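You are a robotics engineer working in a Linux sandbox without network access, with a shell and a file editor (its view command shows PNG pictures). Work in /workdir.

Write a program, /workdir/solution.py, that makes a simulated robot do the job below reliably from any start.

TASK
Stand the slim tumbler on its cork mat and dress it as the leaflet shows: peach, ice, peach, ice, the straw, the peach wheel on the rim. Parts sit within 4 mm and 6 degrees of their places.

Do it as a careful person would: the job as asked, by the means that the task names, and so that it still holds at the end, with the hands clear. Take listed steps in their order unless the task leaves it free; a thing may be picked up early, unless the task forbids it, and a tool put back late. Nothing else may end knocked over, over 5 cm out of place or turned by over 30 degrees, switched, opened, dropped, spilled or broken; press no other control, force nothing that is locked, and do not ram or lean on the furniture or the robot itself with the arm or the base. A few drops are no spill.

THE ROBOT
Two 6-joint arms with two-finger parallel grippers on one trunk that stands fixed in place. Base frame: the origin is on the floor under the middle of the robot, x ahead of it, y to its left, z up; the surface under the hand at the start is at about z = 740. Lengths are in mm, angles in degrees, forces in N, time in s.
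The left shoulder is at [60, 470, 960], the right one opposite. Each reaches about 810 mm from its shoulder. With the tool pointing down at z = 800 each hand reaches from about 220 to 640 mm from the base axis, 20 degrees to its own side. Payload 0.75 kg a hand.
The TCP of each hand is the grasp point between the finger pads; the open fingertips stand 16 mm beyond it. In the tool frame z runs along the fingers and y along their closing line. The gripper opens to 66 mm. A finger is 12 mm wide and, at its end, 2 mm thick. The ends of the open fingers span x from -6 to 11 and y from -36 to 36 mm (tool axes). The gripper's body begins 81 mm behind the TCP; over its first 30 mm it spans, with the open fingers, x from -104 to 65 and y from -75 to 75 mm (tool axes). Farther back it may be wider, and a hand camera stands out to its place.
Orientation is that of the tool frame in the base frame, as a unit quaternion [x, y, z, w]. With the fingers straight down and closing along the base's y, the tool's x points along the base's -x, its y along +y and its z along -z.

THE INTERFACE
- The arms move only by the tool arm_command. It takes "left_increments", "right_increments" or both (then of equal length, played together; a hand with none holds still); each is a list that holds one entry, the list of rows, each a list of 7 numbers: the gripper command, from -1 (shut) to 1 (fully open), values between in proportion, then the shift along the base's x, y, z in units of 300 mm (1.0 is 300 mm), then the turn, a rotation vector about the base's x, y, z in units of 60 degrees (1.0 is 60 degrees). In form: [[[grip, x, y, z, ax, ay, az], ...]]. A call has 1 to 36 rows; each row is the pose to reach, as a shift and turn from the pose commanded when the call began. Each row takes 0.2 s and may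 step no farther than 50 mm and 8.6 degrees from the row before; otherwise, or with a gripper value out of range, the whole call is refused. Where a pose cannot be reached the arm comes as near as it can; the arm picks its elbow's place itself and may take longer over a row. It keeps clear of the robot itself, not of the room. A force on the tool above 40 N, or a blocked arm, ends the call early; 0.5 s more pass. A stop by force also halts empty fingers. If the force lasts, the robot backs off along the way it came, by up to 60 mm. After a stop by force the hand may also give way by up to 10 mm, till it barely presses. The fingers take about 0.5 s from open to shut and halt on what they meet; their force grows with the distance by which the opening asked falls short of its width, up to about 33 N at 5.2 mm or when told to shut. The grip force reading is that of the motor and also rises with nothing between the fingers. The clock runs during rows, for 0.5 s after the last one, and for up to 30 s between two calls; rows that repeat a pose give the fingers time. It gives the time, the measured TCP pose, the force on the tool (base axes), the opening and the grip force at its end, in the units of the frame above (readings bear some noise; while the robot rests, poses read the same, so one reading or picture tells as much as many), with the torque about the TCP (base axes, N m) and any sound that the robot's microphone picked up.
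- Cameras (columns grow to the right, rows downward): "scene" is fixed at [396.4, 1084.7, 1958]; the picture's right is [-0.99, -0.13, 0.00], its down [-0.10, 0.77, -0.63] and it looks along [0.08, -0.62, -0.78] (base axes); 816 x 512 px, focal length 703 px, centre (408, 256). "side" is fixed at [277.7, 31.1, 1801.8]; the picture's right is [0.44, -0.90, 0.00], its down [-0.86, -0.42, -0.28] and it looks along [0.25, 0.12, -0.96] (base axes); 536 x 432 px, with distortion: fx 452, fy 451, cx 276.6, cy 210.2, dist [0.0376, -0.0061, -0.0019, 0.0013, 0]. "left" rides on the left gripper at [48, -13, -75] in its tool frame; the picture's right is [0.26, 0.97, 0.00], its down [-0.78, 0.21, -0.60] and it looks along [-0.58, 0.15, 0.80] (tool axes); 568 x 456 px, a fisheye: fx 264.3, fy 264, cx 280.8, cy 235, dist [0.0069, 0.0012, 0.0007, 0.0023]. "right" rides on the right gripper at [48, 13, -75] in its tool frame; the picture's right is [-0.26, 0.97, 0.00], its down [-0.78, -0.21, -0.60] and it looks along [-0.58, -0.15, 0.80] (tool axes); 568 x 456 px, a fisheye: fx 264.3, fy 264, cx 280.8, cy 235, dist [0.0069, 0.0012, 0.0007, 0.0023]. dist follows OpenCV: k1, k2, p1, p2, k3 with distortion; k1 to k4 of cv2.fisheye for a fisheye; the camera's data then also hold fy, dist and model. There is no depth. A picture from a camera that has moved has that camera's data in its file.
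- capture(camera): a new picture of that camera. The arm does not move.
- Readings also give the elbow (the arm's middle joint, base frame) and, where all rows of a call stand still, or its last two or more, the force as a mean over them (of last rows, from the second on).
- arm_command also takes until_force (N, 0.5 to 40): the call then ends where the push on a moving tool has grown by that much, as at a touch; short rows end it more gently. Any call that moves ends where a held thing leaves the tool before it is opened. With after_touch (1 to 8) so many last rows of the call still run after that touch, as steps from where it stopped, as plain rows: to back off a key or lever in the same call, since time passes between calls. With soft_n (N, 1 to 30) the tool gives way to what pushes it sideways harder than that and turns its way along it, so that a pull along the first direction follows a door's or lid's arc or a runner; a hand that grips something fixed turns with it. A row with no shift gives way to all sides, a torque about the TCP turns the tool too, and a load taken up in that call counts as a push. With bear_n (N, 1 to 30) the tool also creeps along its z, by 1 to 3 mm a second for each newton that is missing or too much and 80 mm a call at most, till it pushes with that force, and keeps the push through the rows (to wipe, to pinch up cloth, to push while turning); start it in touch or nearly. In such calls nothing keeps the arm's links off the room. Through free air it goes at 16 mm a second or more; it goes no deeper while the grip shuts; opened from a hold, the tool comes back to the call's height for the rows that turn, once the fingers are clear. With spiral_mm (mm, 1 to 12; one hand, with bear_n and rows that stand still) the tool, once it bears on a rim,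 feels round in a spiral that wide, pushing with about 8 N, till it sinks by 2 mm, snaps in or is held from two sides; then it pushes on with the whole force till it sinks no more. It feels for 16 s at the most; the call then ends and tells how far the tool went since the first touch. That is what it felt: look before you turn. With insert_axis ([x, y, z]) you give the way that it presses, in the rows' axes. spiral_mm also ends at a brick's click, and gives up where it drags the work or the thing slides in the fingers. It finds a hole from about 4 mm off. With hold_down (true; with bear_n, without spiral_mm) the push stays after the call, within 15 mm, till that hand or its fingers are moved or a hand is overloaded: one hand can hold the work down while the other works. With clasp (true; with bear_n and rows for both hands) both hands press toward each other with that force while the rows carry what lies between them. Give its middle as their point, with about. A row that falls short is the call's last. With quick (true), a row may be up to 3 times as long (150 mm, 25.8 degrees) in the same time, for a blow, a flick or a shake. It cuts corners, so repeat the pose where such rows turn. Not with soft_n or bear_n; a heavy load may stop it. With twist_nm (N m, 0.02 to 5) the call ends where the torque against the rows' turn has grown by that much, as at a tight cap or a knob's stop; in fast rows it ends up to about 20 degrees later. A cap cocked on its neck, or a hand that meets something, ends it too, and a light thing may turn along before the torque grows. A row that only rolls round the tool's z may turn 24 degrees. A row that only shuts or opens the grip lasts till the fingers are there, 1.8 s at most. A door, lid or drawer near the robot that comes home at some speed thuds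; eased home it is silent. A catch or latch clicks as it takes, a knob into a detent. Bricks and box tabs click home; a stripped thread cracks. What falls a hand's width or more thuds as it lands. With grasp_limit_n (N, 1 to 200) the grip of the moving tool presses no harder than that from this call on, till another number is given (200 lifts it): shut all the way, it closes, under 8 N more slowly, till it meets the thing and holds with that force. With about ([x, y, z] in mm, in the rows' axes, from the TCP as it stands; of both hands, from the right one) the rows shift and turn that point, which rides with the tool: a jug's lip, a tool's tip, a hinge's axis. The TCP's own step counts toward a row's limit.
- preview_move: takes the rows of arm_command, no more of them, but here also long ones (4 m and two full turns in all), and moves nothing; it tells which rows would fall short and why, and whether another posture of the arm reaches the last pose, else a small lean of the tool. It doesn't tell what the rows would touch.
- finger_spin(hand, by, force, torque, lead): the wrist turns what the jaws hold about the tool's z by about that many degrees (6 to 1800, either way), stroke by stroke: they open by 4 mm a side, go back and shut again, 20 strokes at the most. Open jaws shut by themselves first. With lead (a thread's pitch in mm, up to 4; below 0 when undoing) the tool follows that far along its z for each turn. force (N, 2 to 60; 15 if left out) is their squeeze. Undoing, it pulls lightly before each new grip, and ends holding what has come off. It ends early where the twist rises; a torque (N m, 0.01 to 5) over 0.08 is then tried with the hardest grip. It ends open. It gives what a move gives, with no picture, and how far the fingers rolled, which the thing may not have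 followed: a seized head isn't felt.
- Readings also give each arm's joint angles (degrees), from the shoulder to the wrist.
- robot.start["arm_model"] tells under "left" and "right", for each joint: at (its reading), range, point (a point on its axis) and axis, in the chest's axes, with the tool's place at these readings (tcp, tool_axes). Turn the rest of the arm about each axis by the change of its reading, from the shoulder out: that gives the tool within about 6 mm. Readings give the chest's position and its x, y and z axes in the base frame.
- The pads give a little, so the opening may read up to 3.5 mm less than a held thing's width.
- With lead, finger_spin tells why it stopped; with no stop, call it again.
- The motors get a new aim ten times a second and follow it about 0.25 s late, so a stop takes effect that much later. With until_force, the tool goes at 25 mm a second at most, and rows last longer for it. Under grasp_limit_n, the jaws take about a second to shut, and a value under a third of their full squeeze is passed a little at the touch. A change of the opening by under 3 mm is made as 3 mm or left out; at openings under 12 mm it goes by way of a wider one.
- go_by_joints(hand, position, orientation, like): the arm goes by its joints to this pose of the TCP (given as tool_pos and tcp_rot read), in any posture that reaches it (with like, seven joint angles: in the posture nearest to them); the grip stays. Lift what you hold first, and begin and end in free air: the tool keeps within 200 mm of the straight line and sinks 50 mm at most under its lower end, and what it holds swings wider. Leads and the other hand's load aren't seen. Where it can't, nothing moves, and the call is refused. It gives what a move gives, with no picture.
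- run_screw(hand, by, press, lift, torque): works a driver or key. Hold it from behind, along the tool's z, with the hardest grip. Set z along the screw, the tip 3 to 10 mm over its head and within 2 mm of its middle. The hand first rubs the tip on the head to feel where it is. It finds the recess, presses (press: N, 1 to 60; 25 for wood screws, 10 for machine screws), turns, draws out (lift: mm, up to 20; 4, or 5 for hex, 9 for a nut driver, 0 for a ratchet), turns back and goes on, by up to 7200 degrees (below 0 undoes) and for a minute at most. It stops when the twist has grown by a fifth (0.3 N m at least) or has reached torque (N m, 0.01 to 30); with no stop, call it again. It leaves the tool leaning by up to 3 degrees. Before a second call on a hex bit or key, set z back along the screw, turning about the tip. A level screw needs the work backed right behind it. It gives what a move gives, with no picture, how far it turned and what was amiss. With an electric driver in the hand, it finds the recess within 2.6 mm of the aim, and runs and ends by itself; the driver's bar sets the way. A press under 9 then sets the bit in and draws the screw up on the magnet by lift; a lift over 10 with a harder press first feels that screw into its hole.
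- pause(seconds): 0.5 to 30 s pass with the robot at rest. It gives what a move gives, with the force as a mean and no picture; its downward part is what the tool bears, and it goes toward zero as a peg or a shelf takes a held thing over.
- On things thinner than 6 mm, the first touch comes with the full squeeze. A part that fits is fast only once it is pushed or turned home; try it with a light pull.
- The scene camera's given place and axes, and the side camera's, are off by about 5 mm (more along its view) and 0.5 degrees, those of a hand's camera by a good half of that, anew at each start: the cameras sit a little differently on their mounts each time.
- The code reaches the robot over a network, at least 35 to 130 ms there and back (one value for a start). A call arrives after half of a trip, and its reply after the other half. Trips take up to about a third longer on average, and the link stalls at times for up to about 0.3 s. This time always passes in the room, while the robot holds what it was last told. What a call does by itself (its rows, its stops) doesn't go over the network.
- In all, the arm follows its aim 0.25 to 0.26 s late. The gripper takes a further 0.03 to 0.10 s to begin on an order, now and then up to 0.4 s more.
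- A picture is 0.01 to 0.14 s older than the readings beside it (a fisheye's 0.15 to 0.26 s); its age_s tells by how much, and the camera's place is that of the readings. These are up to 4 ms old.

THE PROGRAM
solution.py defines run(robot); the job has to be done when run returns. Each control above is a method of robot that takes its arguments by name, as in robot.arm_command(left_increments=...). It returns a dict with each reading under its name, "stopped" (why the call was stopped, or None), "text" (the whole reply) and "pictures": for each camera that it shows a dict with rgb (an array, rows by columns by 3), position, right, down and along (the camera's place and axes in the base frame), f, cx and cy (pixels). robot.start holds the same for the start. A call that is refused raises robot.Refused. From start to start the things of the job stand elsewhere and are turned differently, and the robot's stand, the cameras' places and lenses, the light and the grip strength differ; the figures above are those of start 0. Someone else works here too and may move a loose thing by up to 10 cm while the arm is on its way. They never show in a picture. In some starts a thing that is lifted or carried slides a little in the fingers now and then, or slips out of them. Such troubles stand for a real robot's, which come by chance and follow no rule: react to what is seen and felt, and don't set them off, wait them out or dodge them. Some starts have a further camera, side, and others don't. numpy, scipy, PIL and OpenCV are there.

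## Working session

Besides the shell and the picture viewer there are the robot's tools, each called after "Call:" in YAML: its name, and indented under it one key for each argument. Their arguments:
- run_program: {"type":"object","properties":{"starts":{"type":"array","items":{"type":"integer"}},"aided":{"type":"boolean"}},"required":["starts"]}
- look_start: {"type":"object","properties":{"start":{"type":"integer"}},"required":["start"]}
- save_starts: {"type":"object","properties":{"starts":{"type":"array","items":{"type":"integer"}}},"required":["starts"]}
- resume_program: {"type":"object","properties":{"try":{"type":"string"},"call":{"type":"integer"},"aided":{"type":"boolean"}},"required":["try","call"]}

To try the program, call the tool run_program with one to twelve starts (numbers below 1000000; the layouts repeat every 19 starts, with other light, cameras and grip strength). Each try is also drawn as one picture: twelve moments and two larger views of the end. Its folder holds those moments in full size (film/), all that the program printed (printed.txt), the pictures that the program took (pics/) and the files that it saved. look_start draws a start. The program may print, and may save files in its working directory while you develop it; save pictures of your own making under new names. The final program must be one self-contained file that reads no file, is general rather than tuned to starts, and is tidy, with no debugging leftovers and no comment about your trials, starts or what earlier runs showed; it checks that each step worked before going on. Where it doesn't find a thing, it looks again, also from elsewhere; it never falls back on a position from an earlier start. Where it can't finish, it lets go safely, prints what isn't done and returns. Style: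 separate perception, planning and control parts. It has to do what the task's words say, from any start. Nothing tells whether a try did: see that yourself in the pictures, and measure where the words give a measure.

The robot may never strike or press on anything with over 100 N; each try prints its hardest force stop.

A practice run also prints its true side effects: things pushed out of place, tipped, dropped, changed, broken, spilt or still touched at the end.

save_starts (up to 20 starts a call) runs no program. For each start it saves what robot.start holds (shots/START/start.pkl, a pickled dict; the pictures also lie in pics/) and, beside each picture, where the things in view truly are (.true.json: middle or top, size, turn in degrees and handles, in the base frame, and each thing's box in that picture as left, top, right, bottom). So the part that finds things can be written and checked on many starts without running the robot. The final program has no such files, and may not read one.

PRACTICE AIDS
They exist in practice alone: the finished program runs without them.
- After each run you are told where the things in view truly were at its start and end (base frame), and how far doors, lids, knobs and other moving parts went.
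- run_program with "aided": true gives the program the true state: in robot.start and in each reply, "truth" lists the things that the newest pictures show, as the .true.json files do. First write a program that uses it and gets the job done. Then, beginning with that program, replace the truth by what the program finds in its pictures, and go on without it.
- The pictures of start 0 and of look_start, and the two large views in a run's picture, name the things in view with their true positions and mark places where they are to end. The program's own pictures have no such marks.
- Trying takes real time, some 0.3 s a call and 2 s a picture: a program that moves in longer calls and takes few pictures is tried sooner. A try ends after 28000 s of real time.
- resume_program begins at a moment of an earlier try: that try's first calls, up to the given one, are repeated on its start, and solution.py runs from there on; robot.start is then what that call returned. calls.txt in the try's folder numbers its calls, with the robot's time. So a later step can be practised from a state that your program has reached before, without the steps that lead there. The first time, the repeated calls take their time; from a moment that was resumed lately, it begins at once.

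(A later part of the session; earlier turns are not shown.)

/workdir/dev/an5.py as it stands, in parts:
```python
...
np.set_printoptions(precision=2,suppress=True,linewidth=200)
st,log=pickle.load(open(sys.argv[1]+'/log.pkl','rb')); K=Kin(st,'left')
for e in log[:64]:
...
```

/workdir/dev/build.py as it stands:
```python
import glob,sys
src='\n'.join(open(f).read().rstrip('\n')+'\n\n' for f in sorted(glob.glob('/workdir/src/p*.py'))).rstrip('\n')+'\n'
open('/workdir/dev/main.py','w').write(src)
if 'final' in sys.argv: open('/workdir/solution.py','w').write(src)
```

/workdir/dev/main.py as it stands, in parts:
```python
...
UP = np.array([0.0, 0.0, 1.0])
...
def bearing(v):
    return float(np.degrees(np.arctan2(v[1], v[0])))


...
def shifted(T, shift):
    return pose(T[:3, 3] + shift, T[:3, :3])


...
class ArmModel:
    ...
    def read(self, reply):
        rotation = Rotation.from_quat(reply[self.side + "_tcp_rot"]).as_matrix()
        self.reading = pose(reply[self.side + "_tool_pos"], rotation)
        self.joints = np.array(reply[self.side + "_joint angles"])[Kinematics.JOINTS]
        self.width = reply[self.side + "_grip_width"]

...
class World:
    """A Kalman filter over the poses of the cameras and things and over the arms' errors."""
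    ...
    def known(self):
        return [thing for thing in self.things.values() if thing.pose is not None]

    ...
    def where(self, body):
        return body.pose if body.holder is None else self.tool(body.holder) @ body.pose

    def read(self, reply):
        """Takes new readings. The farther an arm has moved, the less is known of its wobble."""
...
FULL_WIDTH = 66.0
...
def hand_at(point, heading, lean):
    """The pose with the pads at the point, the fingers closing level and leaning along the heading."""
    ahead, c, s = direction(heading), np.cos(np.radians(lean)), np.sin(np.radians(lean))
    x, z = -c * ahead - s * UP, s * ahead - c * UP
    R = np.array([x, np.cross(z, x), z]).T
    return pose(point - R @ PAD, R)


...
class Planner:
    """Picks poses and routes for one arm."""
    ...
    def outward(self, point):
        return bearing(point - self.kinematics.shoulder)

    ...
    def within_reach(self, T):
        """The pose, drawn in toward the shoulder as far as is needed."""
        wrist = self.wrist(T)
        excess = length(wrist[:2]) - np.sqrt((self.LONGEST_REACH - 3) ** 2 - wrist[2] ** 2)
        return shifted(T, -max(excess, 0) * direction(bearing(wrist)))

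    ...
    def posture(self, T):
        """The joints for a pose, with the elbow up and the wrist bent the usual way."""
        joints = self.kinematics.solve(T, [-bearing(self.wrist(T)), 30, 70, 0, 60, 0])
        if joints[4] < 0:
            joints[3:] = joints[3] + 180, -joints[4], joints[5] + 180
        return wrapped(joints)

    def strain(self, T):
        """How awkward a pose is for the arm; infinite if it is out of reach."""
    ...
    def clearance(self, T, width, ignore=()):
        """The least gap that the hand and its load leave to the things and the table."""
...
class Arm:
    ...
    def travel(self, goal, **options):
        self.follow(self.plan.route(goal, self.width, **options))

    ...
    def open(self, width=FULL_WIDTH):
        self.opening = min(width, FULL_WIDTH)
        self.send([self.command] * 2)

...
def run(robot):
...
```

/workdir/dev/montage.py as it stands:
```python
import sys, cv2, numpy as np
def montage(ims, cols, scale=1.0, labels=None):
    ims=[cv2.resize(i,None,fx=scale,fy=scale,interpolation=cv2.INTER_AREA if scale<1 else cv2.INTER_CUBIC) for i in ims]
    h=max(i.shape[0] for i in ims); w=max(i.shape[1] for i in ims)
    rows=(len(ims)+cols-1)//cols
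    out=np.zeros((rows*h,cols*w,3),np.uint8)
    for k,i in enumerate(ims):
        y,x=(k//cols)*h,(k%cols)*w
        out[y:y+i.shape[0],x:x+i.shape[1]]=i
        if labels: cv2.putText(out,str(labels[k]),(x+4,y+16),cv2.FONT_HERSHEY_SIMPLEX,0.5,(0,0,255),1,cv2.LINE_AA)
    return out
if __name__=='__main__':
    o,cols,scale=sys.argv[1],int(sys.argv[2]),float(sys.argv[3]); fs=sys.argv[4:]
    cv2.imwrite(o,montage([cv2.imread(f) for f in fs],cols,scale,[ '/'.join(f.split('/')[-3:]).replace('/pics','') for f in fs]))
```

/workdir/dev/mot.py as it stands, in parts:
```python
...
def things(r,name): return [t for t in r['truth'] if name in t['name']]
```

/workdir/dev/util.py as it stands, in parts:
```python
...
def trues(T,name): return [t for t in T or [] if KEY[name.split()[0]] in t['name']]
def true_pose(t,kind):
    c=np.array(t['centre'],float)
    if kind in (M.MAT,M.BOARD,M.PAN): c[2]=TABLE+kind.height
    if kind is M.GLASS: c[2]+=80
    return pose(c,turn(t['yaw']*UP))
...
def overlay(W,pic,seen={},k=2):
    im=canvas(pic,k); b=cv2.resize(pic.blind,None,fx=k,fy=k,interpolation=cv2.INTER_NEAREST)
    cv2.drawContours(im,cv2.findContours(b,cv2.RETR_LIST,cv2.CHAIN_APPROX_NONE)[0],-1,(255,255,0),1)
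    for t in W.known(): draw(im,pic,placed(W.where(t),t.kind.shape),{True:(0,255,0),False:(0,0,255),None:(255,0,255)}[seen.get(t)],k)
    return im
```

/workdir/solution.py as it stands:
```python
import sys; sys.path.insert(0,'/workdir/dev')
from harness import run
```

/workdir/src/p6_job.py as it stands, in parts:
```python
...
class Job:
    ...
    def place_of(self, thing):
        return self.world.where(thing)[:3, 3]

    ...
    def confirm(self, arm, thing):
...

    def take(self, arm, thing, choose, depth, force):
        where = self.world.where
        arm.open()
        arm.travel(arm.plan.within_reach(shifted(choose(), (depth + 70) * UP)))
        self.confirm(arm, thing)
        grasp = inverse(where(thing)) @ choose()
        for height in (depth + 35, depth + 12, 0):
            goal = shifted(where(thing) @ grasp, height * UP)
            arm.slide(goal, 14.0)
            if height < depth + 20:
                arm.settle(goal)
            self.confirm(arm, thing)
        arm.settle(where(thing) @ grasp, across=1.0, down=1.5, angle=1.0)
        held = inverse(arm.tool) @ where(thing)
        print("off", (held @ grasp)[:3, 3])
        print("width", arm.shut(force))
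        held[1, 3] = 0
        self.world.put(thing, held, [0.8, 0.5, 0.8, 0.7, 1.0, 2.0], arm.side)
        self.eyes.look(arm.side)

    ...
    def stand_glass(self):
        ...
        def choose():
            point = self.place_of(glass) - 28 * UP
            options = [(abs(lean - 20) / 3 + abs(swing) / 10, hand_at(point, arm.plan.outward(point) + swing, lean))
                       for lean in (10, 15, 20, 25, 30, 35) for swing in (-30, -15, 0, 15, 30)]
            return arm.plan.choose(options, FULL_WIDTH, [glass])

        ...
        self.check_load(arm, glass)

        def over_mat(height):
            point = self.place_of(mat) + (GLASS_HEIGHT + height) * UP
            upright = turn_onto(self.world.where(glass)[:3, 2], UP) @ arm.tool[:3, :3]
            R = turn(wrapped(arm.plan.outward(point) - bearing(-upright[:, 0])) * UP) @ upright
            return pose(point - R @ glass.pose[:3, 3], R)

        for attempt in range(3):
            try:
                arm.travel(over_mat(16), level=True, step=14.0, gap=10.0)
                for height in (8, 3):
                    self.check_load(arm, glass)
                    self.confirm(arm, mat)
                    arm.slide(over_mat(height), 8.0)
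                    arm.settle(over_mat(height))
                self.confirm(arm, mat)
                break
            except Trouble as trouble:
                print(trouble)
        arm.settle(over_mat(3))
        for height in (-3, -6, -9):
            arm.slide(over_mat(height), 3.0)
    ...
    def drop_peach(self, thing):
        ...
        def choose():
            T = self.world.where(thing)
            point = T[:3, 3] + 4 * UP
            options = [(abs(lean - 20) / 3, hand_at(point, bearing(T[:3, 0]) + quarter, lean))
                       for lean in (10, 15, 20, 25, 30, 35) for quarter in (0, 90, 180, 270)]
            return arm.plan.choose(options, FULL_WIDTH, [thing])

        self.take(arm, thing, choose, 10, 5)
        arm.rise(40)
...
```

Call:
run_program:
  starts: [2]
  aided: true

```text
start 2: the program ran to its end; ended at 62 s after 52 calls; force stops 0; side effects: none; picture: runs/006_start2/film.png
truly, at the start (base frame, mm): rimmed cork mat middle [547.0, 239.0, 745.0], turned -102.0 degrees; slim sugared tumbler middle [469.0, 361.0, 820.0], turned -86.0 degrees; peach piece middle [451.0, 75.0, 764.0], turned -128.0 degrees; ice block middle [571.0, 510.0, 760.0], turned -110.0 degrees; peach piece middle [449.0, 8.0, 764.0], turned -148.0 degrees; ice block middle [543.0, 458.0, 760.0], turned -124.0 degrees; peach wheel middle [387.0, -12.0, 786.0], turned -140.0 degrees; striped straw middle [626.0, -135.0, 841.0], turned -140.0 degrees; steel ice pan middle [559.0, 484.0, 746.0], turned -118.0 degrees; garnish board middle [425.0, 20.0, 761.0], turned -140.0 degrees
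truly, at the end (base frame, mm): rimmed cork mat middle [547.0, 239.0, 745.0], turned -102.0 degrees; slim sugared tumbler middle [546.0, 241.0, 825.0], turned -96.0 degrees; peach piece middle [451.0, 75.0, 764.0], turned -128.0 degrees; ice block middle [571.0, 510.0, 760.0], turned -110.0 degrees; peach piece middle [449.0, 8.0, 764.0], turned -148.0 degrees; ice block middle [543.0, 458.0, 760.0], turned -124.0 degrees; peach wheel middle [387.0, -12.0, 786.0], turned -140.0 degrees; striped straw middle [626.0, -135.0, 841.0], turned -140.0 degrees; steel ice pan middle [559.0, 484.0, 746.0], turned -118.0 degrees; garnish board middle [425.0, 20.0, 761.0], turned -140.0 degrees; leaflet middle [854.0, 183.0, 873.0], turned -118.0 degrees; wooden straw stand middle [626.0, -132.0, 765.0], turned -140.0 degrees
[2] mount True
[4] wheel True
[4] peach 1 True
[4] peach 2 True
[19] off [ 0.2 -0.6 -0.1]
[21] width 57.8
[43] glass-mat [  0.9  -0.6 162.4]
[45] glass-mat [ -0.1   0.8 154.9]
[47] glass-mat [  1.7  -0.3 154.4]
[51] glass-mat [ -2.6   2.8 152.8]
Traceback (most recent call last):
  File "/workdir/dev/harness.py", line 22, in run
    try: (entry or main.run)(r)
         ~~~~~~~~~~~~~~~~~~~^^^
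  File "/workdir/dev/main.py", line 1104, in run
    job.drop_peach(job.things["peach 1"])
    ~~~~~~~~~~~~~~^^^^^^^^^^^^^^^^^^^^^^^
  File "/workdir/dev/main.py", line 1061, in drop_peach
    self.take(arm, thing, choose, 10, 5)
    ~~~~~~~~~^^^^^^^^^^^^^^^^^^^^^^^^^^^
  File "/workdir/dev/main.py", line 979, in take
    arm.travel(arm.plan.within_reach(shifted(choose(), (depth + 70) * UP)))
                                             ~~~~~~^^
  File "/workdir/dev/main.py", line 1059, in choose
    return arm.plan.choose(options, FULL_WIDTH, [thing])
           ~~~~~~~~~~~~~~~^^^^^^^^^^^^^^^^^^^^^^^^^^^^^^
  File "/workdir/dev/main.py", line 791, in choose
    raise Trouble("no pose is in reach and clear")
main.Trouble: no pose is in reach and clear
calls 52 pics 18 cpu 7
```

```bash
cd /workdir; wc -l src/*; cat > dev/replay.py <<'EOF'
"""replay.py RUN [cur] : replays a run; import and use play(run) for snapshots"""
import sys; sys.path.insert(0,'/workdir/dev')
import importlib.util, pickle, copy, glob, numpy as np, traceback
class End(BaseException): pass
class Robot:
    class Refused(Exception): pass
    def __init__(s,start,log): s.start,s.log,s.k=start,log,0; s.truth=start.get('truth')
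    def __getattr__(s,name):
        def call(**kw):
            if s.k>=len(s.log): raise End
            n,k0,rep=s.log[s.k]
            if n!=name or k0.get('camera')!=kw.get('camera'): print('DIVERGED at',s.k,n,name); raise End
            s.k+=1
            if isinstance(rep,tuple): raise s.Refused(rep[1])
            if name=='capture': s.truth=rep.get('truth')
            return rep
        return call
def folder(run): return glob.glob(f'/workdir/runs/{int(run):03d}_*')[0]
def load(run,cur=False):
    d=folder(run)
    if cur: import main as m
    else:
        sp=importlib.util.spec_from_file_location('main',d+'/main_used.py'); m=importlib.util.module_from_spec(sp); sys.modules['main']=m; sp.loader.exec_module(m)
    return m,pickle.load(open(d+'/log.pkl','rb'))
def play(run,cur=False,quiet=True,hook=None):
    """returns list of dict(k,pic,before,after,seen,truth) for each observe"""
    m,(st,log)=load(run,cur); r=Robot(st,log); S=[]
    m.print=(lambda *a,**k:None) if quiet else (lambda *a,**k:print(f'[{r.k}]',*a,**k))
    orig=m.World.observe
    def cp(w): return copy.deepcopy(w,{id(t.kind):t.kind for t in w.things.values()})
    def obs(w,pic,things,*a,**kw):
        b=cp(w); seen=orig(w,pic,things,*a,**kw); p=copy.copy(pic)
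        S.append(dict(k=r.k,pic=p,before=b,after=cp(w),seen={t.name:v for t,v in seen.items()},truth=r.truth))
        return seen
    m.World.observe=obs
    if hook: hook(m,r)
    try: m.run(r)
    except End: pass
    except Exception as e: print('EXC',repr(e)); quiet or traceback.print_exc()
    m.World.observe=orig
    return m,S,log
EOF
cat > dev/show.py <<'EOF'
"""show.py RUN 'list of call numbers or None' [cols] [scale] [cur]"""
from replay import *
a=sys.argv; m,S,log=play(a[1],'cur' in a)
from util import *
want=eval(a[2]) if len(a)>2 else None
ims=[];lab=[]
for s in S:
    W=s['after']
    if want is None:
        o=[]
        for n,v in s['seen'].items():
            t=W.things[n]
            if v is None: continue
            tt=trues(s['truth'],n); e=''
            if tt:
                d=[W.where(t)[:3,3]-true_pose(x,t.kind)[:3,3] for x in tt]; e=str(min(d,key=length).round(1).tolist()).replace(' ','')
            o.append(f"{n[:2]+n[-1]}{'' if v else ' MISS'} {t.fit.support:.2f}{e}")
        print(s['k'],s['pic'].camera[:2],' '.join(o))
    elif s['k'] in want or want=='all':
        k=float(a[4]) if len(a)>4 else 1
        ims.append(overlay(W,s['pic'],{W.things[n]:v for n,v in s['seen'].items()},k)); lab.append(s['k'])
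if ims: cv2.imwrite('/workdir/tmp/a.png',montage(ims,int(a[3]) if len(a)>3 else 3,1,lab))
EOF
cd dev; python show.py 6; python show.py 6 "[2,4,12,19,22,24,40,45,51]" 3 1
```

```text
  153 src/p1_geometry.py
  491 src/p2_perception.py
   32 src/p3_eyes.py
  146 src/p4_planning.py
   93 src/p5_control.py
  188 src/p6_job.py
 1103 total
EXC Trouble('no pose is in reach and clear')
EXC Trouble('no pose is in reach and clear')
```

View /workdir/tmp/a.png

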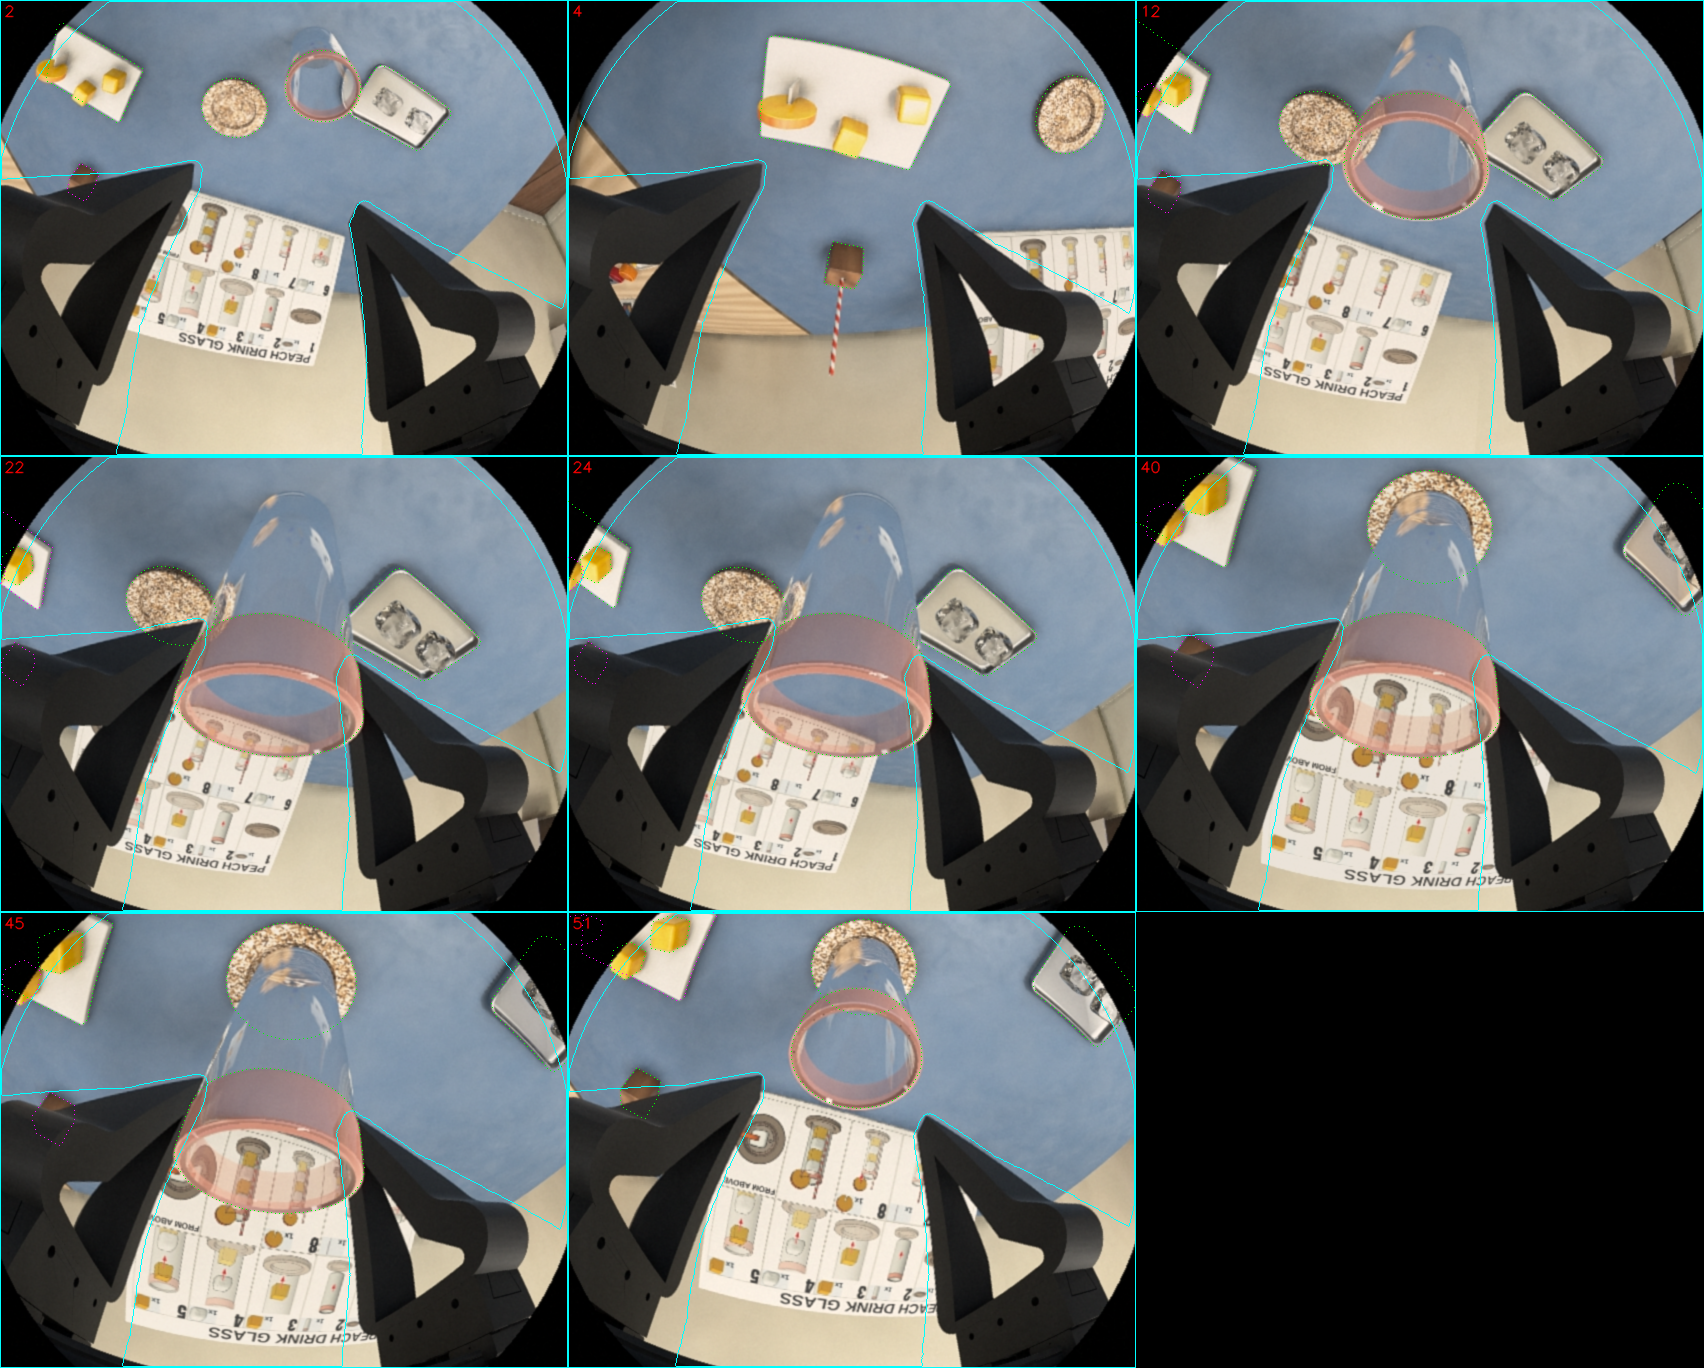

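```bash
cd /workdir/dev; sed -i 's/    m.World.observe=orig$/    m.World.observe=orig; del m.print/' replay.py; python show.py 6; cat > t4.py <<'EOF'
from replay import *
m,S,log=play(6)
from util import *
W=S[-1]['after']; P=Planner(W,'left'); th=W.things['peach 1']; T=W.where(th); print(T)
for q in (0,90,180,270):
    G=hand_at(T[:3,3]+4*UP,bearing(T[:3,0])+q,20); print(q,P.strain(G),P.posture(G),P.clearance(G,66,[th]),[(t.name,round(P.clearance(G,66,[x for x in W.known() if x is not t]))) for t in W.known()])
EOF
python t4.py
```

```text
EXC Trouble('no pose is in reach and clear')
0 sc 
0 si mat 1.00[11.5,4.8,0.3] gls 1.00[10.0,4.6,0.0] pan 0.96[12.2,2.6,-0.2] std 0.76
2 le mat 1.00[11.3,-0.8,0.5] gls 1.00[8.5,-0.5,0.1] bod 0.84[12.7,-0.1,-0.2] pan 1.00[10.6,-1.1,-0.3]
4 le mat 0.84[9.7,0.2,0.6] bod 0.92[9.1,0.6,-0.4] std 1.00[9.8,-1.0,0.0]
7 le mat 0.95[8.6,0.1,0.7] gls 1.00[6.0,1.0,0.2] bod 0.93[8.0,0.2,-0.3] pan 1.00[8.2,0.6,-0.2] std 0.95 pe1 1.00[7.3,0.2,0.5] pe2 1.00[7.1,0.3,0.3]
9 le mat 0.92[8.2,0.3,0.7] gls 0.98[5.7,1.1,0.3] bod 0.95[7.8,0.2,-0.3] pan 1.00[7.8,1.3,-0.2] std 1.00 pe2 0.96[7.1,0.4,0.1]
12 le mat 0.88[8.4,0.4,0.7] gls 0.92[6.0,1.1,0.3] bod 1.00[8.1,0.0,-0.2] pan 1.00[8.0,1.6,-0.2] pe2 1.00[7.4,0.2,0.1]
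17 le mat 0.89[7.9,0.8,0.8] gls 0.95[6.1,1.4,0.2] pan 1.00[7.6,2.5,-0.0] pe2 0.93[7.2,0.3,0.2]
22 le mat 0.89[8.3,1.0,0.8] gls 0.99[5.7,2.1,0.6] pan 1.00[8.0,2.9,-0.0] pe2 1.00[7.6,0.4,0.2]
24 le mat 0.91[8.6,1.0,0.8] gls 1.00[6.8,1.9,1.1] bod 1.00[8.6,0.3,-0.2] pan 1.00[8.4,3.0,-0.0] pe2 1.00[7.9,0.4,0.2]
26 le mat 1.00[9.3,1.2,0.9] gls 0.99[8.3,2.7,0.2] bod 0.98[9.5,0.3,-0.2] pan 0.93[9.4,3.3,-0.1] pe2 1.00[8.8,0.4,0.1]
27 le mat 1.00[9.4,1.2,1.0] gls 1.00[7.4,2.7,0.1] bod 0.98[9.7,0.3,-0.2] pan 0.90[9.7,3.4,-0.1] pe2 1.00[9.0,0.4,0.1]
33 le mat 1.00[9.5,1.1,1.0] gls 0.98[7.7,1.5,0.1] bod 0.98[9.8,0.2,-0.2] pan 0.90[10.0,3.3,-0.1] pe2 1.00[9.2,0.3,0.1]
34 le mat 1.00[9.6,1.1,1.0] gls 0.98[8.0,1.3,0.2] bod 0.98[9.9,0.1,-0.3] pan 0.88[10.2,3.3,-0.1] pe2 1.00[9.3,0.3,0.0]
40 le mat 1.00[9.7,1.1,1.1] gls 0.97[9.3,1.1,-0.3] bod 0.98[10.1,-0.0,-0.3] pan 0.93[10.5,3.4,-0.2] pe2 1.00[9.5,0.2,0.0]
43 le mat 1.00[9.7,1.0,1.1] gls 0.99[8.6,1.4,0.5] bod 0.98[10.2,-0.1,-0.3] pan 0.88[10.5,3.4,-0.2] pe2 1.00[9.6,0.1,0.0]
45 le mat 1.00[9.8,0.9,1.2] gls 0.98[8.7,0.7,1.1] bod 0.98[10.3,-0.2,-0.3] pan 0.90[10.8,3.3,-0.2] pe2 1.00[9.7,0.1,0.0]
47 le mat 1.00[10.0,0.9,1.2] gls 0.97[9.7,0.6,0.6] bod 0.98[10.5,-0.3,-0.3] pan 0.92[11.0,3.3,-0.2]
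49 le mat 1.00[11.4,-0.0,1.2] gls 0.97[8.8,1.1,0.3] bod 0.98[11.5,-1.2,-0.4] pan 0.92[12.9,2.6,-0.2] pe2 1.00[11.0,-0.9,-0.0]
51 le mat 1.00[11.0,0.1,1.2] gls 0.98[9.4,0.8,0.1] pan 0.94[12.5,2.6,-0.2] std 1.00[12.2,-2.0,-0.2] pe1 1.00[10.5,-0.9,0.4] pe2 1.00[10.7,-0.6,0.0]
EXC Trouble('no pose is in reach and clear')
[[  0.83  -0.56  -0.   459.55]
 [  0.56   0.83  -0.     7.08]
 [  0.     0.     1.   764.42]
 [  0.     0.     0.     1.  ]]
0 inf [ 55.75  79.24   8.65 -19.91  91.9   89.09] 7.72993717133502 [('mat', 22), ('glass', 22), ('board', 22), ('pan', 22), ('stand', 22), ('peach 1', 19), ('peach 2', 19), ('wheel', 8)]
90 inf [ 50.79  74.53  17.13  -4.15 107.44 166.11] 3.1033290270281215 [('mat', 22), ('glass', 22), ('board', 22), ('pan', 22), ('stand', 22), ('peach 1', 19), ('peach 2', 22), ('wheel', 3)]
180 inf [  42.85   77.46   12.27   18.99   94.45 -102.32] 10.886012419227718 [('mat', 22), ('glass', 22), ('board', 22), ('pan', 22), ('stand', 22), ('peach 1', 19), ('peach 2', 11), ('wheel', 22)]
270 0.0 [48.36 51.73 64.06  3.67 44.47 -9.77] 0.0 [('mat', 22), ('glass', 22), ('board', 22), ('pan', 22), ('stand', 22), ('peach 1', 19), ('peach 2', 17), ('wheel', 0)]
```

```bash
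cd /workdir/src && python - <<'EOF'
s=open('p6_job.py').read()
s=s.replace('''    def take(self, arm, thing, choose, depth, force):
        where = self.world.where
        arm.open()
        arm.travel(arm.plan.within_reach(shifted(choose(), (depth + 70) * UP)))
        self.confirm(arm, thing)
''','''    def take(self, arm, thing, choose, depth, force, opening=FULL_WIDTH):
        where = self.world.where
        arm.open()
        arm.travel(arm.plan.within_reach(shifted(choose(), (depth + 70) * UP)))
        self.confirm(arm, thing)
        arm.opening = opening
''')
s=s.replace('''            options = [(abs(lean - 20) / 3, hand_at(point, bearing(T[:3, 0]) + quarter, lean))
                       for lean in (10, 15, 20, 25, 30, 35) for quarter in (0, 90, 180, 270)]
            return arm.plan.choose(options, FULL_WIDTH, [thing])

        self.take(arm, thing, choose, 10, 5)''','''            over = self.place_of(glass) + 50 * UP
            options = [(abs(lean - 18) / 3 + arm.plan.strain(hand_at(over, arm.plan.outward(over), lean)),
                        hand_at(point, bearing(T[:3, 0]) + quarter, lean))
                       for lean in (0, 6, 12, 18, 24, 30, 36) for quarter in (0, 90, 180, 270)]
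            return arm.plan.choose(options, 44, [thing])

        self.take(arm, thing, choose, 10, 5, 44)''')
s=s.replace('''    job.drop_peach(job.things["peach 1"])
''','''    for attempt in range(3):
        try:
            job.drop_peach(job.things["peach 1"])
            break
        except Trouble as trouble:
            print(trouble)
''')
open('p6_job.py','w').write(s)
EOF
cd ..; python dev/build.py
```

```text
(no output)
```

Call:
run_program:
  starts: [0,1,3,4,5,6]
  aided: true

```text
start 0: the program ran to its end; ended at 119 s after 104 calls; force stops 0; side effects: none; picture: runs/007_start0/film.png
truly, at the start (base frame, mm): rimmed cork mat middle [588.0, 239.0, 745.0], turned -75.0 degrees; slim sugared tumbler middle [538.0, 382.0, 820.0], turned -92.0 degrees; peach piece middle [418.0, 125.0, 764.0], turned -91.0 degrees; ice block middle [678.0, 501.0, 760.0], turned -112.0 degrees; peach piece middle [456.0, 69.0, 764.0], turned -111.0 degrees; ice block middle [647.0, 450.0, 760.0], turned -126.0 degrees; peach wheel middle [418.0, 17.0, 786.0], turned -103.0 degrees; striped straw middle [611.0, -86.0, 841.0], turned -90.0 degrees; garnish board middle [430.0, 65.0, 761.0], turned -103.0 degrees
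truly, at the end (base frame, mm): rimmed cork mat middle [588.0, 239.0, 745.0], turned -75.0 degrees; slim sugared tumbler middle [585.0, 238.0, 825.0], turned -105.0 degrees; peach piece middle [418.0, 125.0, 764.0], turned -91.0 degrees; ice block middle [678.0, 501.0, 760.0], turned -112.0 degrees; peach piece middle [582.0, 237.0, 773.0], turned -13.0 degrees; ice block middle [647.0, 450.0, 760.0], turned -126.0 degrees; peach wheel middle [418.0, 17.0, 786.0], turned -103.0 degrees; striped straw middle [611.0, -86.0, 841.0], turned -90.0 degrees; steel ice pan middle [665.0, 475.0, 746.0], turned -120.0 degrees; leaflet middle [874.0, 166.0, 873.0], turned -107.0 degrees; garnish board middle [430.0, 65.0, 761.0], turned -103.0 degrees
[2] mount True
[4] wheel True
[4] peach 1 True
[4] peach 2 False
[20] off [-0.1 -0.8  0.3]
[22] width 57.0
[42] glass-mat [  1.1   0.4 157.5]
[44] glass-mat [ -0.2  -1.  153.5]
[46] glass-mat [ -0.2  -1.  153.2]
[50] glass-mat [ -4.4  -0.2 151.7]
[70] off [-0.5  1.7 -0.1]
[72] width 27.0
[89] off [0.6 1.7 2.6]
calls 104 pics 33 cpu 7

start 1: the program ran to its end; ended at 118 s after 99 calls; force stops 0; side effects: none; picture: runs/007_start1/film.png
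truly, at the start (base frame, mm): rimmed cork mat middle [581.0, 267.0, 745.0], turned -120.0 degrees; slim sugared tumbler middle [449.0, 379.0, 820.0], turned -112.0 degrees; peach piece middle [429.0, 144.0, 764.0], turned -115.0 degrees; ice block middle [605.0, 595.0, 760.0], turned -78.0 degrees; peach piece middle [442.0, 78.0, 764.0], turned -135.0 degrees; ice block middle [609.0, 535.0, 760.0], turned -92.0 degrees; peach wheel middle [387.0, 45.0, 786.0], turned -127.0 degrees; striped straw middle [571.0, -100.0, 841.0], turned -68.0 degrees; garnish board middle [416.0, 85.0, 761.0], turned -127.0 degrees; wooden straw stand middle [568.0, -100.0, 765.0], turned -68.0 degrees; steel ice pan middle [610.0, 567.0, 746.0], turned -86.0 degrees
truly, at the end (base frame, mm): rimmed cork mat middle [581.0, 267.0, 745.0], turned -120.0 degrees; slim sugared tumbler middle [577.0, 268.0, 825.0], turned -120.0 degrees; peach piece middle [429.0, 144.0, 764.0], turned -115.0 degrees; ice block middle [605.0, 595.0, 760.0], turned -78.0 degrees; peach piece middle [570.0, 268.0, 773.0], turned 83.0 degrees; ice block middle [609.0, 535.0, 760.0], turned -92.0 degrees; peach wheel middle [387.0, 45.0, 786.0], turned -127.0 degrees; striped straw middle [571.0, -100.0, 841.0], turned -68.0 degrees; steel ice pan middle [610.0, 567.0, 746.0], turned -86.0 degrees; garnish board middle [416.0, 85.0, 761.0], turned -127.0 degrees; wooden straw stand middle [568.0, -100.0, 765.0], turned -68.0 degrees
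[2] mount True
[4] wheel True
[4] peach 1 True
[4] peach 2 True
[17] off [0.1 0.4 1.1]
[19] width 57.1
[39] glass-mat [  1.2  -1.6 161.1]
[41] glass-mat [  0.2   1.4 154. ]
[43] glass-mat [ -0.4   0.2 153.9]
[47] glass-mat [ -5.    2.5 152.1]
[64] off [ 0.6 -0.5  0.8]
[66] width 26.0
[84] off [-0.5  0.1  3. ]
calls 99 pics 33 cpu 8

start 3: the program ran to its end; ended at 113 s after 94 calls; force stops 0; side effects: none; picture: runs/007_start3/film.png
truly, at the start (base frame, mm): rimmed cork mat middle [563.0, 213.0, 745.0], turned -118.0 degrees; slim sugared tumbler middle [519.0, 400.0, 820.0], turned -82.0 degrees; peach piece middle [405.0, 117.0, 764.0], turned -127.0 degrees; ice block middle [598.0, 549.0, 760.0], turned -62.0 degrees; peach piece middle [403.0, 49.0, 764.0], turned -147.0 degrees; ice block middle [618.0, 493.0, 760.0], turned -76.0 degrees; peach wheel middle [342.0, 29.0, 786.0], turned -139.0 degrees; striped straw middle [495.0, -83.0, 841.0], turned -134.0 degrees; garnish board middle [380.0, 62.0, 761.0], turned -139.0 degrees; wooden straw stand middle [494.0, -80.0, 765.0], turned -134.0 degrees
truly, at the end (base frame, mm): rimmed cork mat middle [563.0, 213.0, 745.0], turned -118.0 degrees; slim sugared tumbler middle [559.0, 215.0, 825.0], turned -100.0 degrees; peach piece middle [405.0, 117.0, 764.0], turned -127.0 degrees; ice block middle [598.0, 549.0, 760.0], turned -62.0 degrees; peach piece middle [560.0, 214.0, 773.0], turned -18.0 degrees; ice block middle [618.0, 493.0, 760.0], turned -76.0 degrees; peach wheel middle [342.0, 29.0, 786.0], turned -139.0 degrees; striped straw middle [495.0, -83.0, 841.0], turned -134.0 degrees; steel ice pan middle [610.0, 523.0, 746.0], turned -70.0 degrees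; garnish board middle [380.0, 62.0, 761.0], turned -139.0 degrees; wooden straw stand middle [494.0, -80.0, 765.0], turned -134.0 degrees
[2] mount True
[4] wheel True
[4] peach 1 True
[4] peach 2 False
[15] off [-0.7 -0.1 -0.3]
[17] width 57.6
[40] glass-mat [  0.2   1.2 157. ]
[42] glass-mat [  0.3   0.2 154.1]
[44] glass-mat [  1.8  -0.1 153.9]
[48] glass-mat [ -4.1   2.9 152.6]
[67] off [-0.9 -0.3  0.2]
[69] width 26.6
[79] off [-0.1  0.2  2.2]
calls 94 pics 33 cpu 8

start 4: the program ran to its end; ended at 127 s after 112 calls; force stops 0; side effects: none; picture: runs/007_start4/film.png
truly, at the start (base frame, mm): rimmed cork mat middle [574.0, 240.0, 745.0], turned -114.0 degrees; slim sugared tumbler middle [684.0, 384.0, 820.0], turned -123.0 degrees; peach piece middle [458.0, 144.0, 764.0], turned -99.0 degrees; ice block middle [592.0, 536.0, 760.0], turned -95.0 degrees; peach piece middle [489.0, 84.0, 764.0], turned -119.0 degrees; ice block middle [578.0, 479.0, 760.0], turned -109.0 degrees; peach wheel middle [444.0, 37.0, 786.0], turned -111.0 degrees; striped straw middle [574.0, -179.0, 841.0], turned -74.0 degrees; garnish board middle [462.0, 84.0, 761.0], turned -111.0 degrees; wooden straw stand middle [571.0, -178.0, 765.0], turned -74.0 degrees; steel ice pan middle [587.0, 508.0, 746.0], turned -103.0 degrees
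truly, at the end (base frame, mm): rimmed cork mat middle [574.0, 240.0, 745.0], turned -114.0 degrees; slim sugared tumbler middle [571.0, 240.0, 825.0], turned -141.0 degrees; peach piece middle [458.0, 144.0, 764.0], turned -99.0 degrees; ice block middle [592.0, 536.0, 760.0], turned -95.0 degrees; peach piece middle [575.0, 238.0, 773.0], turned 33.0 degrees; ice block middle [578.0, 479.0, 760.0], turned -109.0 degrees; peach wheel middle [444.0, 37.0, 786.0], turned -111.0 degrees; striped straw middle [574.0, -179.0, 841.0], turned -74.0 degrees; steel ice pan middle [587.0, 508.0, 746.0], turned -103.0 degrees; garnish board middle [462.0, 84.0, 761.0], turned -111.0 degrees; wooden straw stand middle [571.0, -178.0, 765.0], turned -74.0 degrees
[2] mount True
[4] wheel True
[4] peach 1 True
[4] peach 2 True
[24] off [ 0.6 -0.   0.1]
[26] width 57.1
[50] glass-mat [  0.2   0.9 157.5]
[52] glass-mat [ -0.2   0.  153.5]
[54] glass-mat [ -0.1   0.  153.6]
[58] glass-mat [ -3.5   1.7 151.6]
[77] off [ 0.4 -0.2  0.5]
[79] width 26.2
[97] off [-0.1 -0.6  3. ]
calls 112 pics 33 cpu 8

start 5: the program ran to its end; ended at 3 s after 1 calls; force stops 0; side effects: none; picture: runs/007_start5/film.png
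truly, at the start (base frame, mm): rimmed cork mat middle [565.0, 268.0, 745.0], turned -121.0 degrees; slim sugared tumbler middle [495.0, 384.0, 820.0], turned -97.0 degrees; peach piece middle [399.0, 113.0, 764.0], turned -114.0 degrees; ice block middle [565.0, 588.0, 760.0], turned -127.0 degrees; peach piece middle [413.0, 47.0, 764.0], turned -134.0 degrees; ice block middle [523.0, 546.0, 760.0], turned -141.0 degrees; peach wheel middle [357.0, 13.0, 786.0], turned -126.0 degrees; striped straw middle [569.0, -178.0, 841.0], turned -77.0 degrees; garnish board middle [387.0, 54.0, 761.0], turned -126.0 degrees; wooden straw stand middle [566.0, -177.0, 765.0], turned -77.0 degrees; steel ice pan middle [546.0, 566.0, 746.0], turned -135.0 degrees
truly, at the end (base frame, mm): rimmed cork mat middle [565.0, 268.0, 745.0], turned -121.0 degrees; slim sugared tumbler middle [495.0, 384.0, 820.0], turned -97.0 degrees; peach piece middle [399.0, 113.0, 764.0], turned -114.0 degrees; ice block middle [565.0, 588.0, 760.0], turned -127.0 degrees; peach piece middle [413.0, 47.0, 764.0], turned -134.0 degrees; ice block middle [523.0, 546.0, 760.0], turned -141.0 degrees; peach wheel middle [357.0, 13.0, 786.0], turned -126.0 degrees; striped straw middle [569.0, -178.0, 841.0], turned -77.0 degrees; garnish board middle [387.0, 54.0, 761.0], turned -126.0 degrees; wooden straw stand middle [566.0, -177.0, 765.0], turned -77.0 degrees; steel ice pan middle [546.0, 566.0, 746.0], turned -135.0 degrees
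Traceback (most recent call last):
  File "/workdir/dev/harness.py", line 22, in run
    try: (entry or main.run)(r)
         ~~~~~~~~~~~~~~~~~~~^^^
  File "/workdir/dev/main.py", line 1100, in run
    job.survey()
    ~~~~~~~~~~^^
  File "/workdir/dev/main.py", line 953, in survey
    self.left.travel(self.view_pose(self.left, np.array([540, 310, TABLE]), 290))
    ~~~~~~~~~~~~~~~~^^^^^^^^^^^^^^^^^^^^^^^^^^^^^^^^^^^^^^^^^^^^^^^^^^^^^^^^^^^^^
  File "/workdir/dev/main.py", line 893, in travel
    self.follow(self.plan.route(goal, self.width, **options))
    ~~~~~~~~~~~^^^^^^^^^^^^^^^^^^^^^^^^^^^^^^^^^^^^^^^^^^^^^^
  File "/workdir/dev/main.py", line 882, in follow
    stopped = self.send(commands[first:first + self.MOST_ROWS], **options)
  File "/workdir/dev/main.py", line 864, in send
    reply = self.robot.arm_command(**{self.side + "_increments": [rows]}, **options)
  File "/workdir/dev/harness.py", line 7, in call
    try: rep=getattr(s.r,name)(**kw)
             ~~~~~~~~~~~~~~~~~^^^^^^
Refused: 1.003030303030303 is not a number from -1 to 1
calls 1 pics 0 cpu 2

start 6: the program ran to its end; ended at 125 s after 101 calls; force stops 0; side effects: none; picture: runs/007_start6/film.png
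truly, at the start (base frame, mm): rimmed cork mat middle [566.0, 216.0, 745.0], turned -112.0 degrees; slim sugared tumbler middle [550.0, 397.0, 820.0], turned -82.0 degrees; peach piece middle [459.0, 159.0, 764.0], turned -124.0 degrees; ice block middle [576.0, 610.0, 760.0], turned -63.0 degrees; peach piece middle [461.0, 92.0, 764.0], turned -144.0 degrees; ice block middle [594.0, 554.0, 760.0], turned -77.0 degrees; peach wheel middle [401.0, 68.0, 786.0], turned -136.0 degrees; striped straw middle [375.0, -70.0, 841.0], turned -136.0 degrees; wooden straw stand middle [375.0, -67.0, 765.0], turned -136.0 degrees; garnish board middle [437.0, 103.0, 761.0], turned -136.0 degrees; steel ice pan middle [586.0, 584.0, 746.0], turned -71.0 degrees
truly, at the end (base frame, mm): rimmed cork mat middle [566.0, 216.0, 745.0], turned -112.0 degrees; slim sugared tumbler middle [567.0, 217.0, 825.0], turned -101.0 degrees; peach piece middle [459.0, 159.0, 764.0], turned -124.0 degrees; ice block middle [576.0, 610.0, 760.0], turned -63.0 degrees; peach piece middle [564.0, 217.0, 773.0], turned 161.0 degrees; ice block middle [594.0, 554.0, 760.0], turned -77.0 degrees; peach wheel middle [401.0, 68.0, 786.0], turned -136.0 degrees; striped straw middle [375.0, -70.0, 841.0], turned -136.0 degrees; steel ice pan middle [586.0, 584.0, 746.0], turned -71.0 degrees; wooden straw stand middle [375.0, -67.0, 765.0], turned -136.0 degrees; garnish board middle [437.0, 103.0, 761.0], turned -136.0 degrees
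[2] mount True
[4] wheel True
[4] peach 1 True
[4] peach 2 True
[16] off [0.4 0.3 0.4]
[18] width 57.8
[39] glass-mat [  2.2  -0.6 161.5]
[41] glass-mat [  0.2   0.3 156.5]
[43] glass-mat [  0.6  -0.2 153.4]
[47] glass-mat [ -2.8   1.8 152.3]
[66] off [ 0.9 -2.9  3.2]
[68] width 26.9
[86] off [0.2 0.7 2.3]
calls 101 pics 33 cpu 8
```

```bash
cd /workdir/dev; python - <<'EOF'
s=open('replay.py').read()
s=s.replace("def folder(run): return glob.glob(f'/workdir/runs/{int(run):03d}_*')[0]","def folder(run):\n    a=str(run).split('/'); return glob.glob(f'/workdir/runs/{int(a[0]):03d}_'+(f'start{a[1]}' if len(a)>1 else '*'))[0]")
open('replay.py','w').write(s)
EOF
cat > tr.py <<'EOF'
"""tr.py RUN key from to: truth of things matching key relative to the glass/mat"""
from replay import *
a=sys.argv; st,log=pickle.load(open(folder(a[1])+'/log.pkl','rb'))
for k,(n,kw,r) in enumerate(log):
    if n=='capture' and int(a[3])<=k+1<=int(a[4]):
        print(k+1,' | '.join(f"{t['name'].split()[-1]} {[round(x) for x in t['centre']]} y{t['yaw']:.0f} t{t['tilt']} {t['foot_top_z']}" for t in r['truth'] if any(q in t['name'] for q in a[2].split(','))))
EOF
python tr.py 7/1 tumbler,mat 15 48; python tr.py 7/1 tumbler,piece 60 92; python tr.py 7/4 piece 75 104; python show.py 7/1 "[39,43,47,63,67,72,81,89,95]" 3 1
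```

```text
17 mat [581, 267, 745] y-120 t0 [740.0, 751.0] | tumbler [449, 379, 820] y-112 t0 [740.0, 900.0]
20 mat [581, 267, 745] y-120 t0 [740.0, 751.0] | tumbler [449, 378, 820] y-112 t0 [740.0, 900.0]
22 mat [581, 267, 745] y-120 t0 [740.0, 751.0] | tumbler [445, 379, 843] y-112 t1 [763.0, 923.0]
24 mat [581, 267, 745] y-120 t0 [740.0, 751.0] | tumbler [581, 266, 839] y-120 t3 [758.0, 921.0]
25 mat [581, 267, 745] y-120 t0 [740.0, 751.0] | tumbler [581, 266, 839] y-120 t3 [758.0, 921.0]
31 mat [581, 267, 745] y-120 t0 [740.0, 751.0] | tumbler [582, 265, 840] y-121 t2 [759.0, 921.0]
32 mat [581, 267, 745] y-120 t0 [740.0, 751.0] | tumbler [582, 265, 840] y-121 t2 [759.0, 921.0]
37 mat [581, 267, 745] y-120 t0 [740.0, 751.0] | tumbler [580, 266, 836] y-120 t2 [755.0, 917.0]
39 mat [581, 267, 745] y-120 t0 [740.0, 751.0] | tumbler [582, 264, 833] y-120 t2 [752.0, 914.0]
41 mat [581, 267, 745] y-120 t0 [740.0, 751.0] | tumbler [580, 267, 826] y-120 t2 [745.0, 907.0]
43 mat [581, 267, 745] y-120 t0 [740.0, 751.0] | tumbler [580, 266, 826] y-120 t2 [745.0, 907.0]
45 mat [581, 267, 745] y-120 t0 [740.0, 751.0] | tumbler [577, 268, 825] y-120 t0 [745.0, 905.0]
47 mat [581, 267, 745] y-120 t0 [740.0, 751.0] | tumbler [577, 268, 825] y-120 t0 [745.0, 905.0]
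64 tumbler [577, 268, 825] y-120 t0 [745.0, 905.0] | piece [429, 144, 764] y-115 t0 [750.0, 779.0] | piece [442, 78, 764] y-135 t0 [750.0, 779.0]
67 tumbler [577, 268, 825] y-120 t0 [745.0, 905.0] | piece [429, 144, 764] y-115 t0 [750.0, 779.0] | piece [443, 77, 764] y-134 t0 [750.0, 779.0]
69 tumbler [577, 268, 825] y-120 t0 [745.0, 905.0] | piece [429, 144, 764] y-115 t0 [750.0, 779.0] | piece [441, 80, 804] y-134 t1 [789.0, 819.0]
71 tumbler [577, 268, 825] y-120 t0 [745.0, 905.0] | piece [429, 144, 764] y-115 t0 [750.0, 779.0] | piece [578, 264, 957] y-20 t2 [942.0, 972.0]
77 tumbler [577, 268, 825] y-120 t0 [745.0, 905.0] | piece [429, 144, 764] y-115 t0 [750.0, 779.0] | piece [577, 268, 931] y-19 t1 [916.0, 946.0]
82 tumbler [577, 268, 825] y-120 t0 [745.0, 905.0] | piece [429, 144, 764] y-115 t0 [750.0, 779.0] | piece [576, 268, 910] y-19 t1 [895.0, 925.0]
89 tumbler [577, 268, 825] y-120 t0 [745.0, 905.0] | piece [429, 144, 764] y-115 t0 [750.0, 779.0] | piece [570, 268, 773] y83 t92 [758.0, 788.0]
91 tumbler [577, 268, 825] y-120 t0 [745.0, 905.0] | piece [429, 144, 764] y-115 t0 [750.0, 779.0] | piece [570, 268, 773] y83 t92 [758.0, 788.0]
75 piece [458, 144, 764] y-99 t0 [750.0, 779.0] | piece [489, 84, 764] y-119 t0 [750.0, 779.0]
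80 piece [458, 144, 764] y-99 t0 [750.0, 779.0] | piece [490, 84, 765] y-119 t0 [751.0, 780.0]
82 piece [458, 144, 764] y-99 t0 [750.0, 779.0] | piece [488, 85, 801] y-119 t1 [787.0, 816.0]
84 piece [458, 144, 764] y-99 t0 [750.0, 779.0] | piece [571, 238, 956] y-25 t1 [941.0, 971.0]
90 piece [458, 144, 764] y-99 t0 [750.0, 779.0] | piece [570, 242, 927] y-24 t1 [912.0, 942.0]
94 piece [458, 144, 764] y-99 t0 [750.0, 779.0] | piece [570, 242, 908] y-25 t2 [893.0, 923.0]
102 piece [458, 144, 764] y-99 t0 [750.0, 779.0] | piece [575, 238, 773] y33 t92 [758.0, 788.0]
104 piece [458, 144, 764] y-99 t0 [750.0, 779.0] | piece [575, 238, 773] y33 t92 [758.0, 788.0]
```

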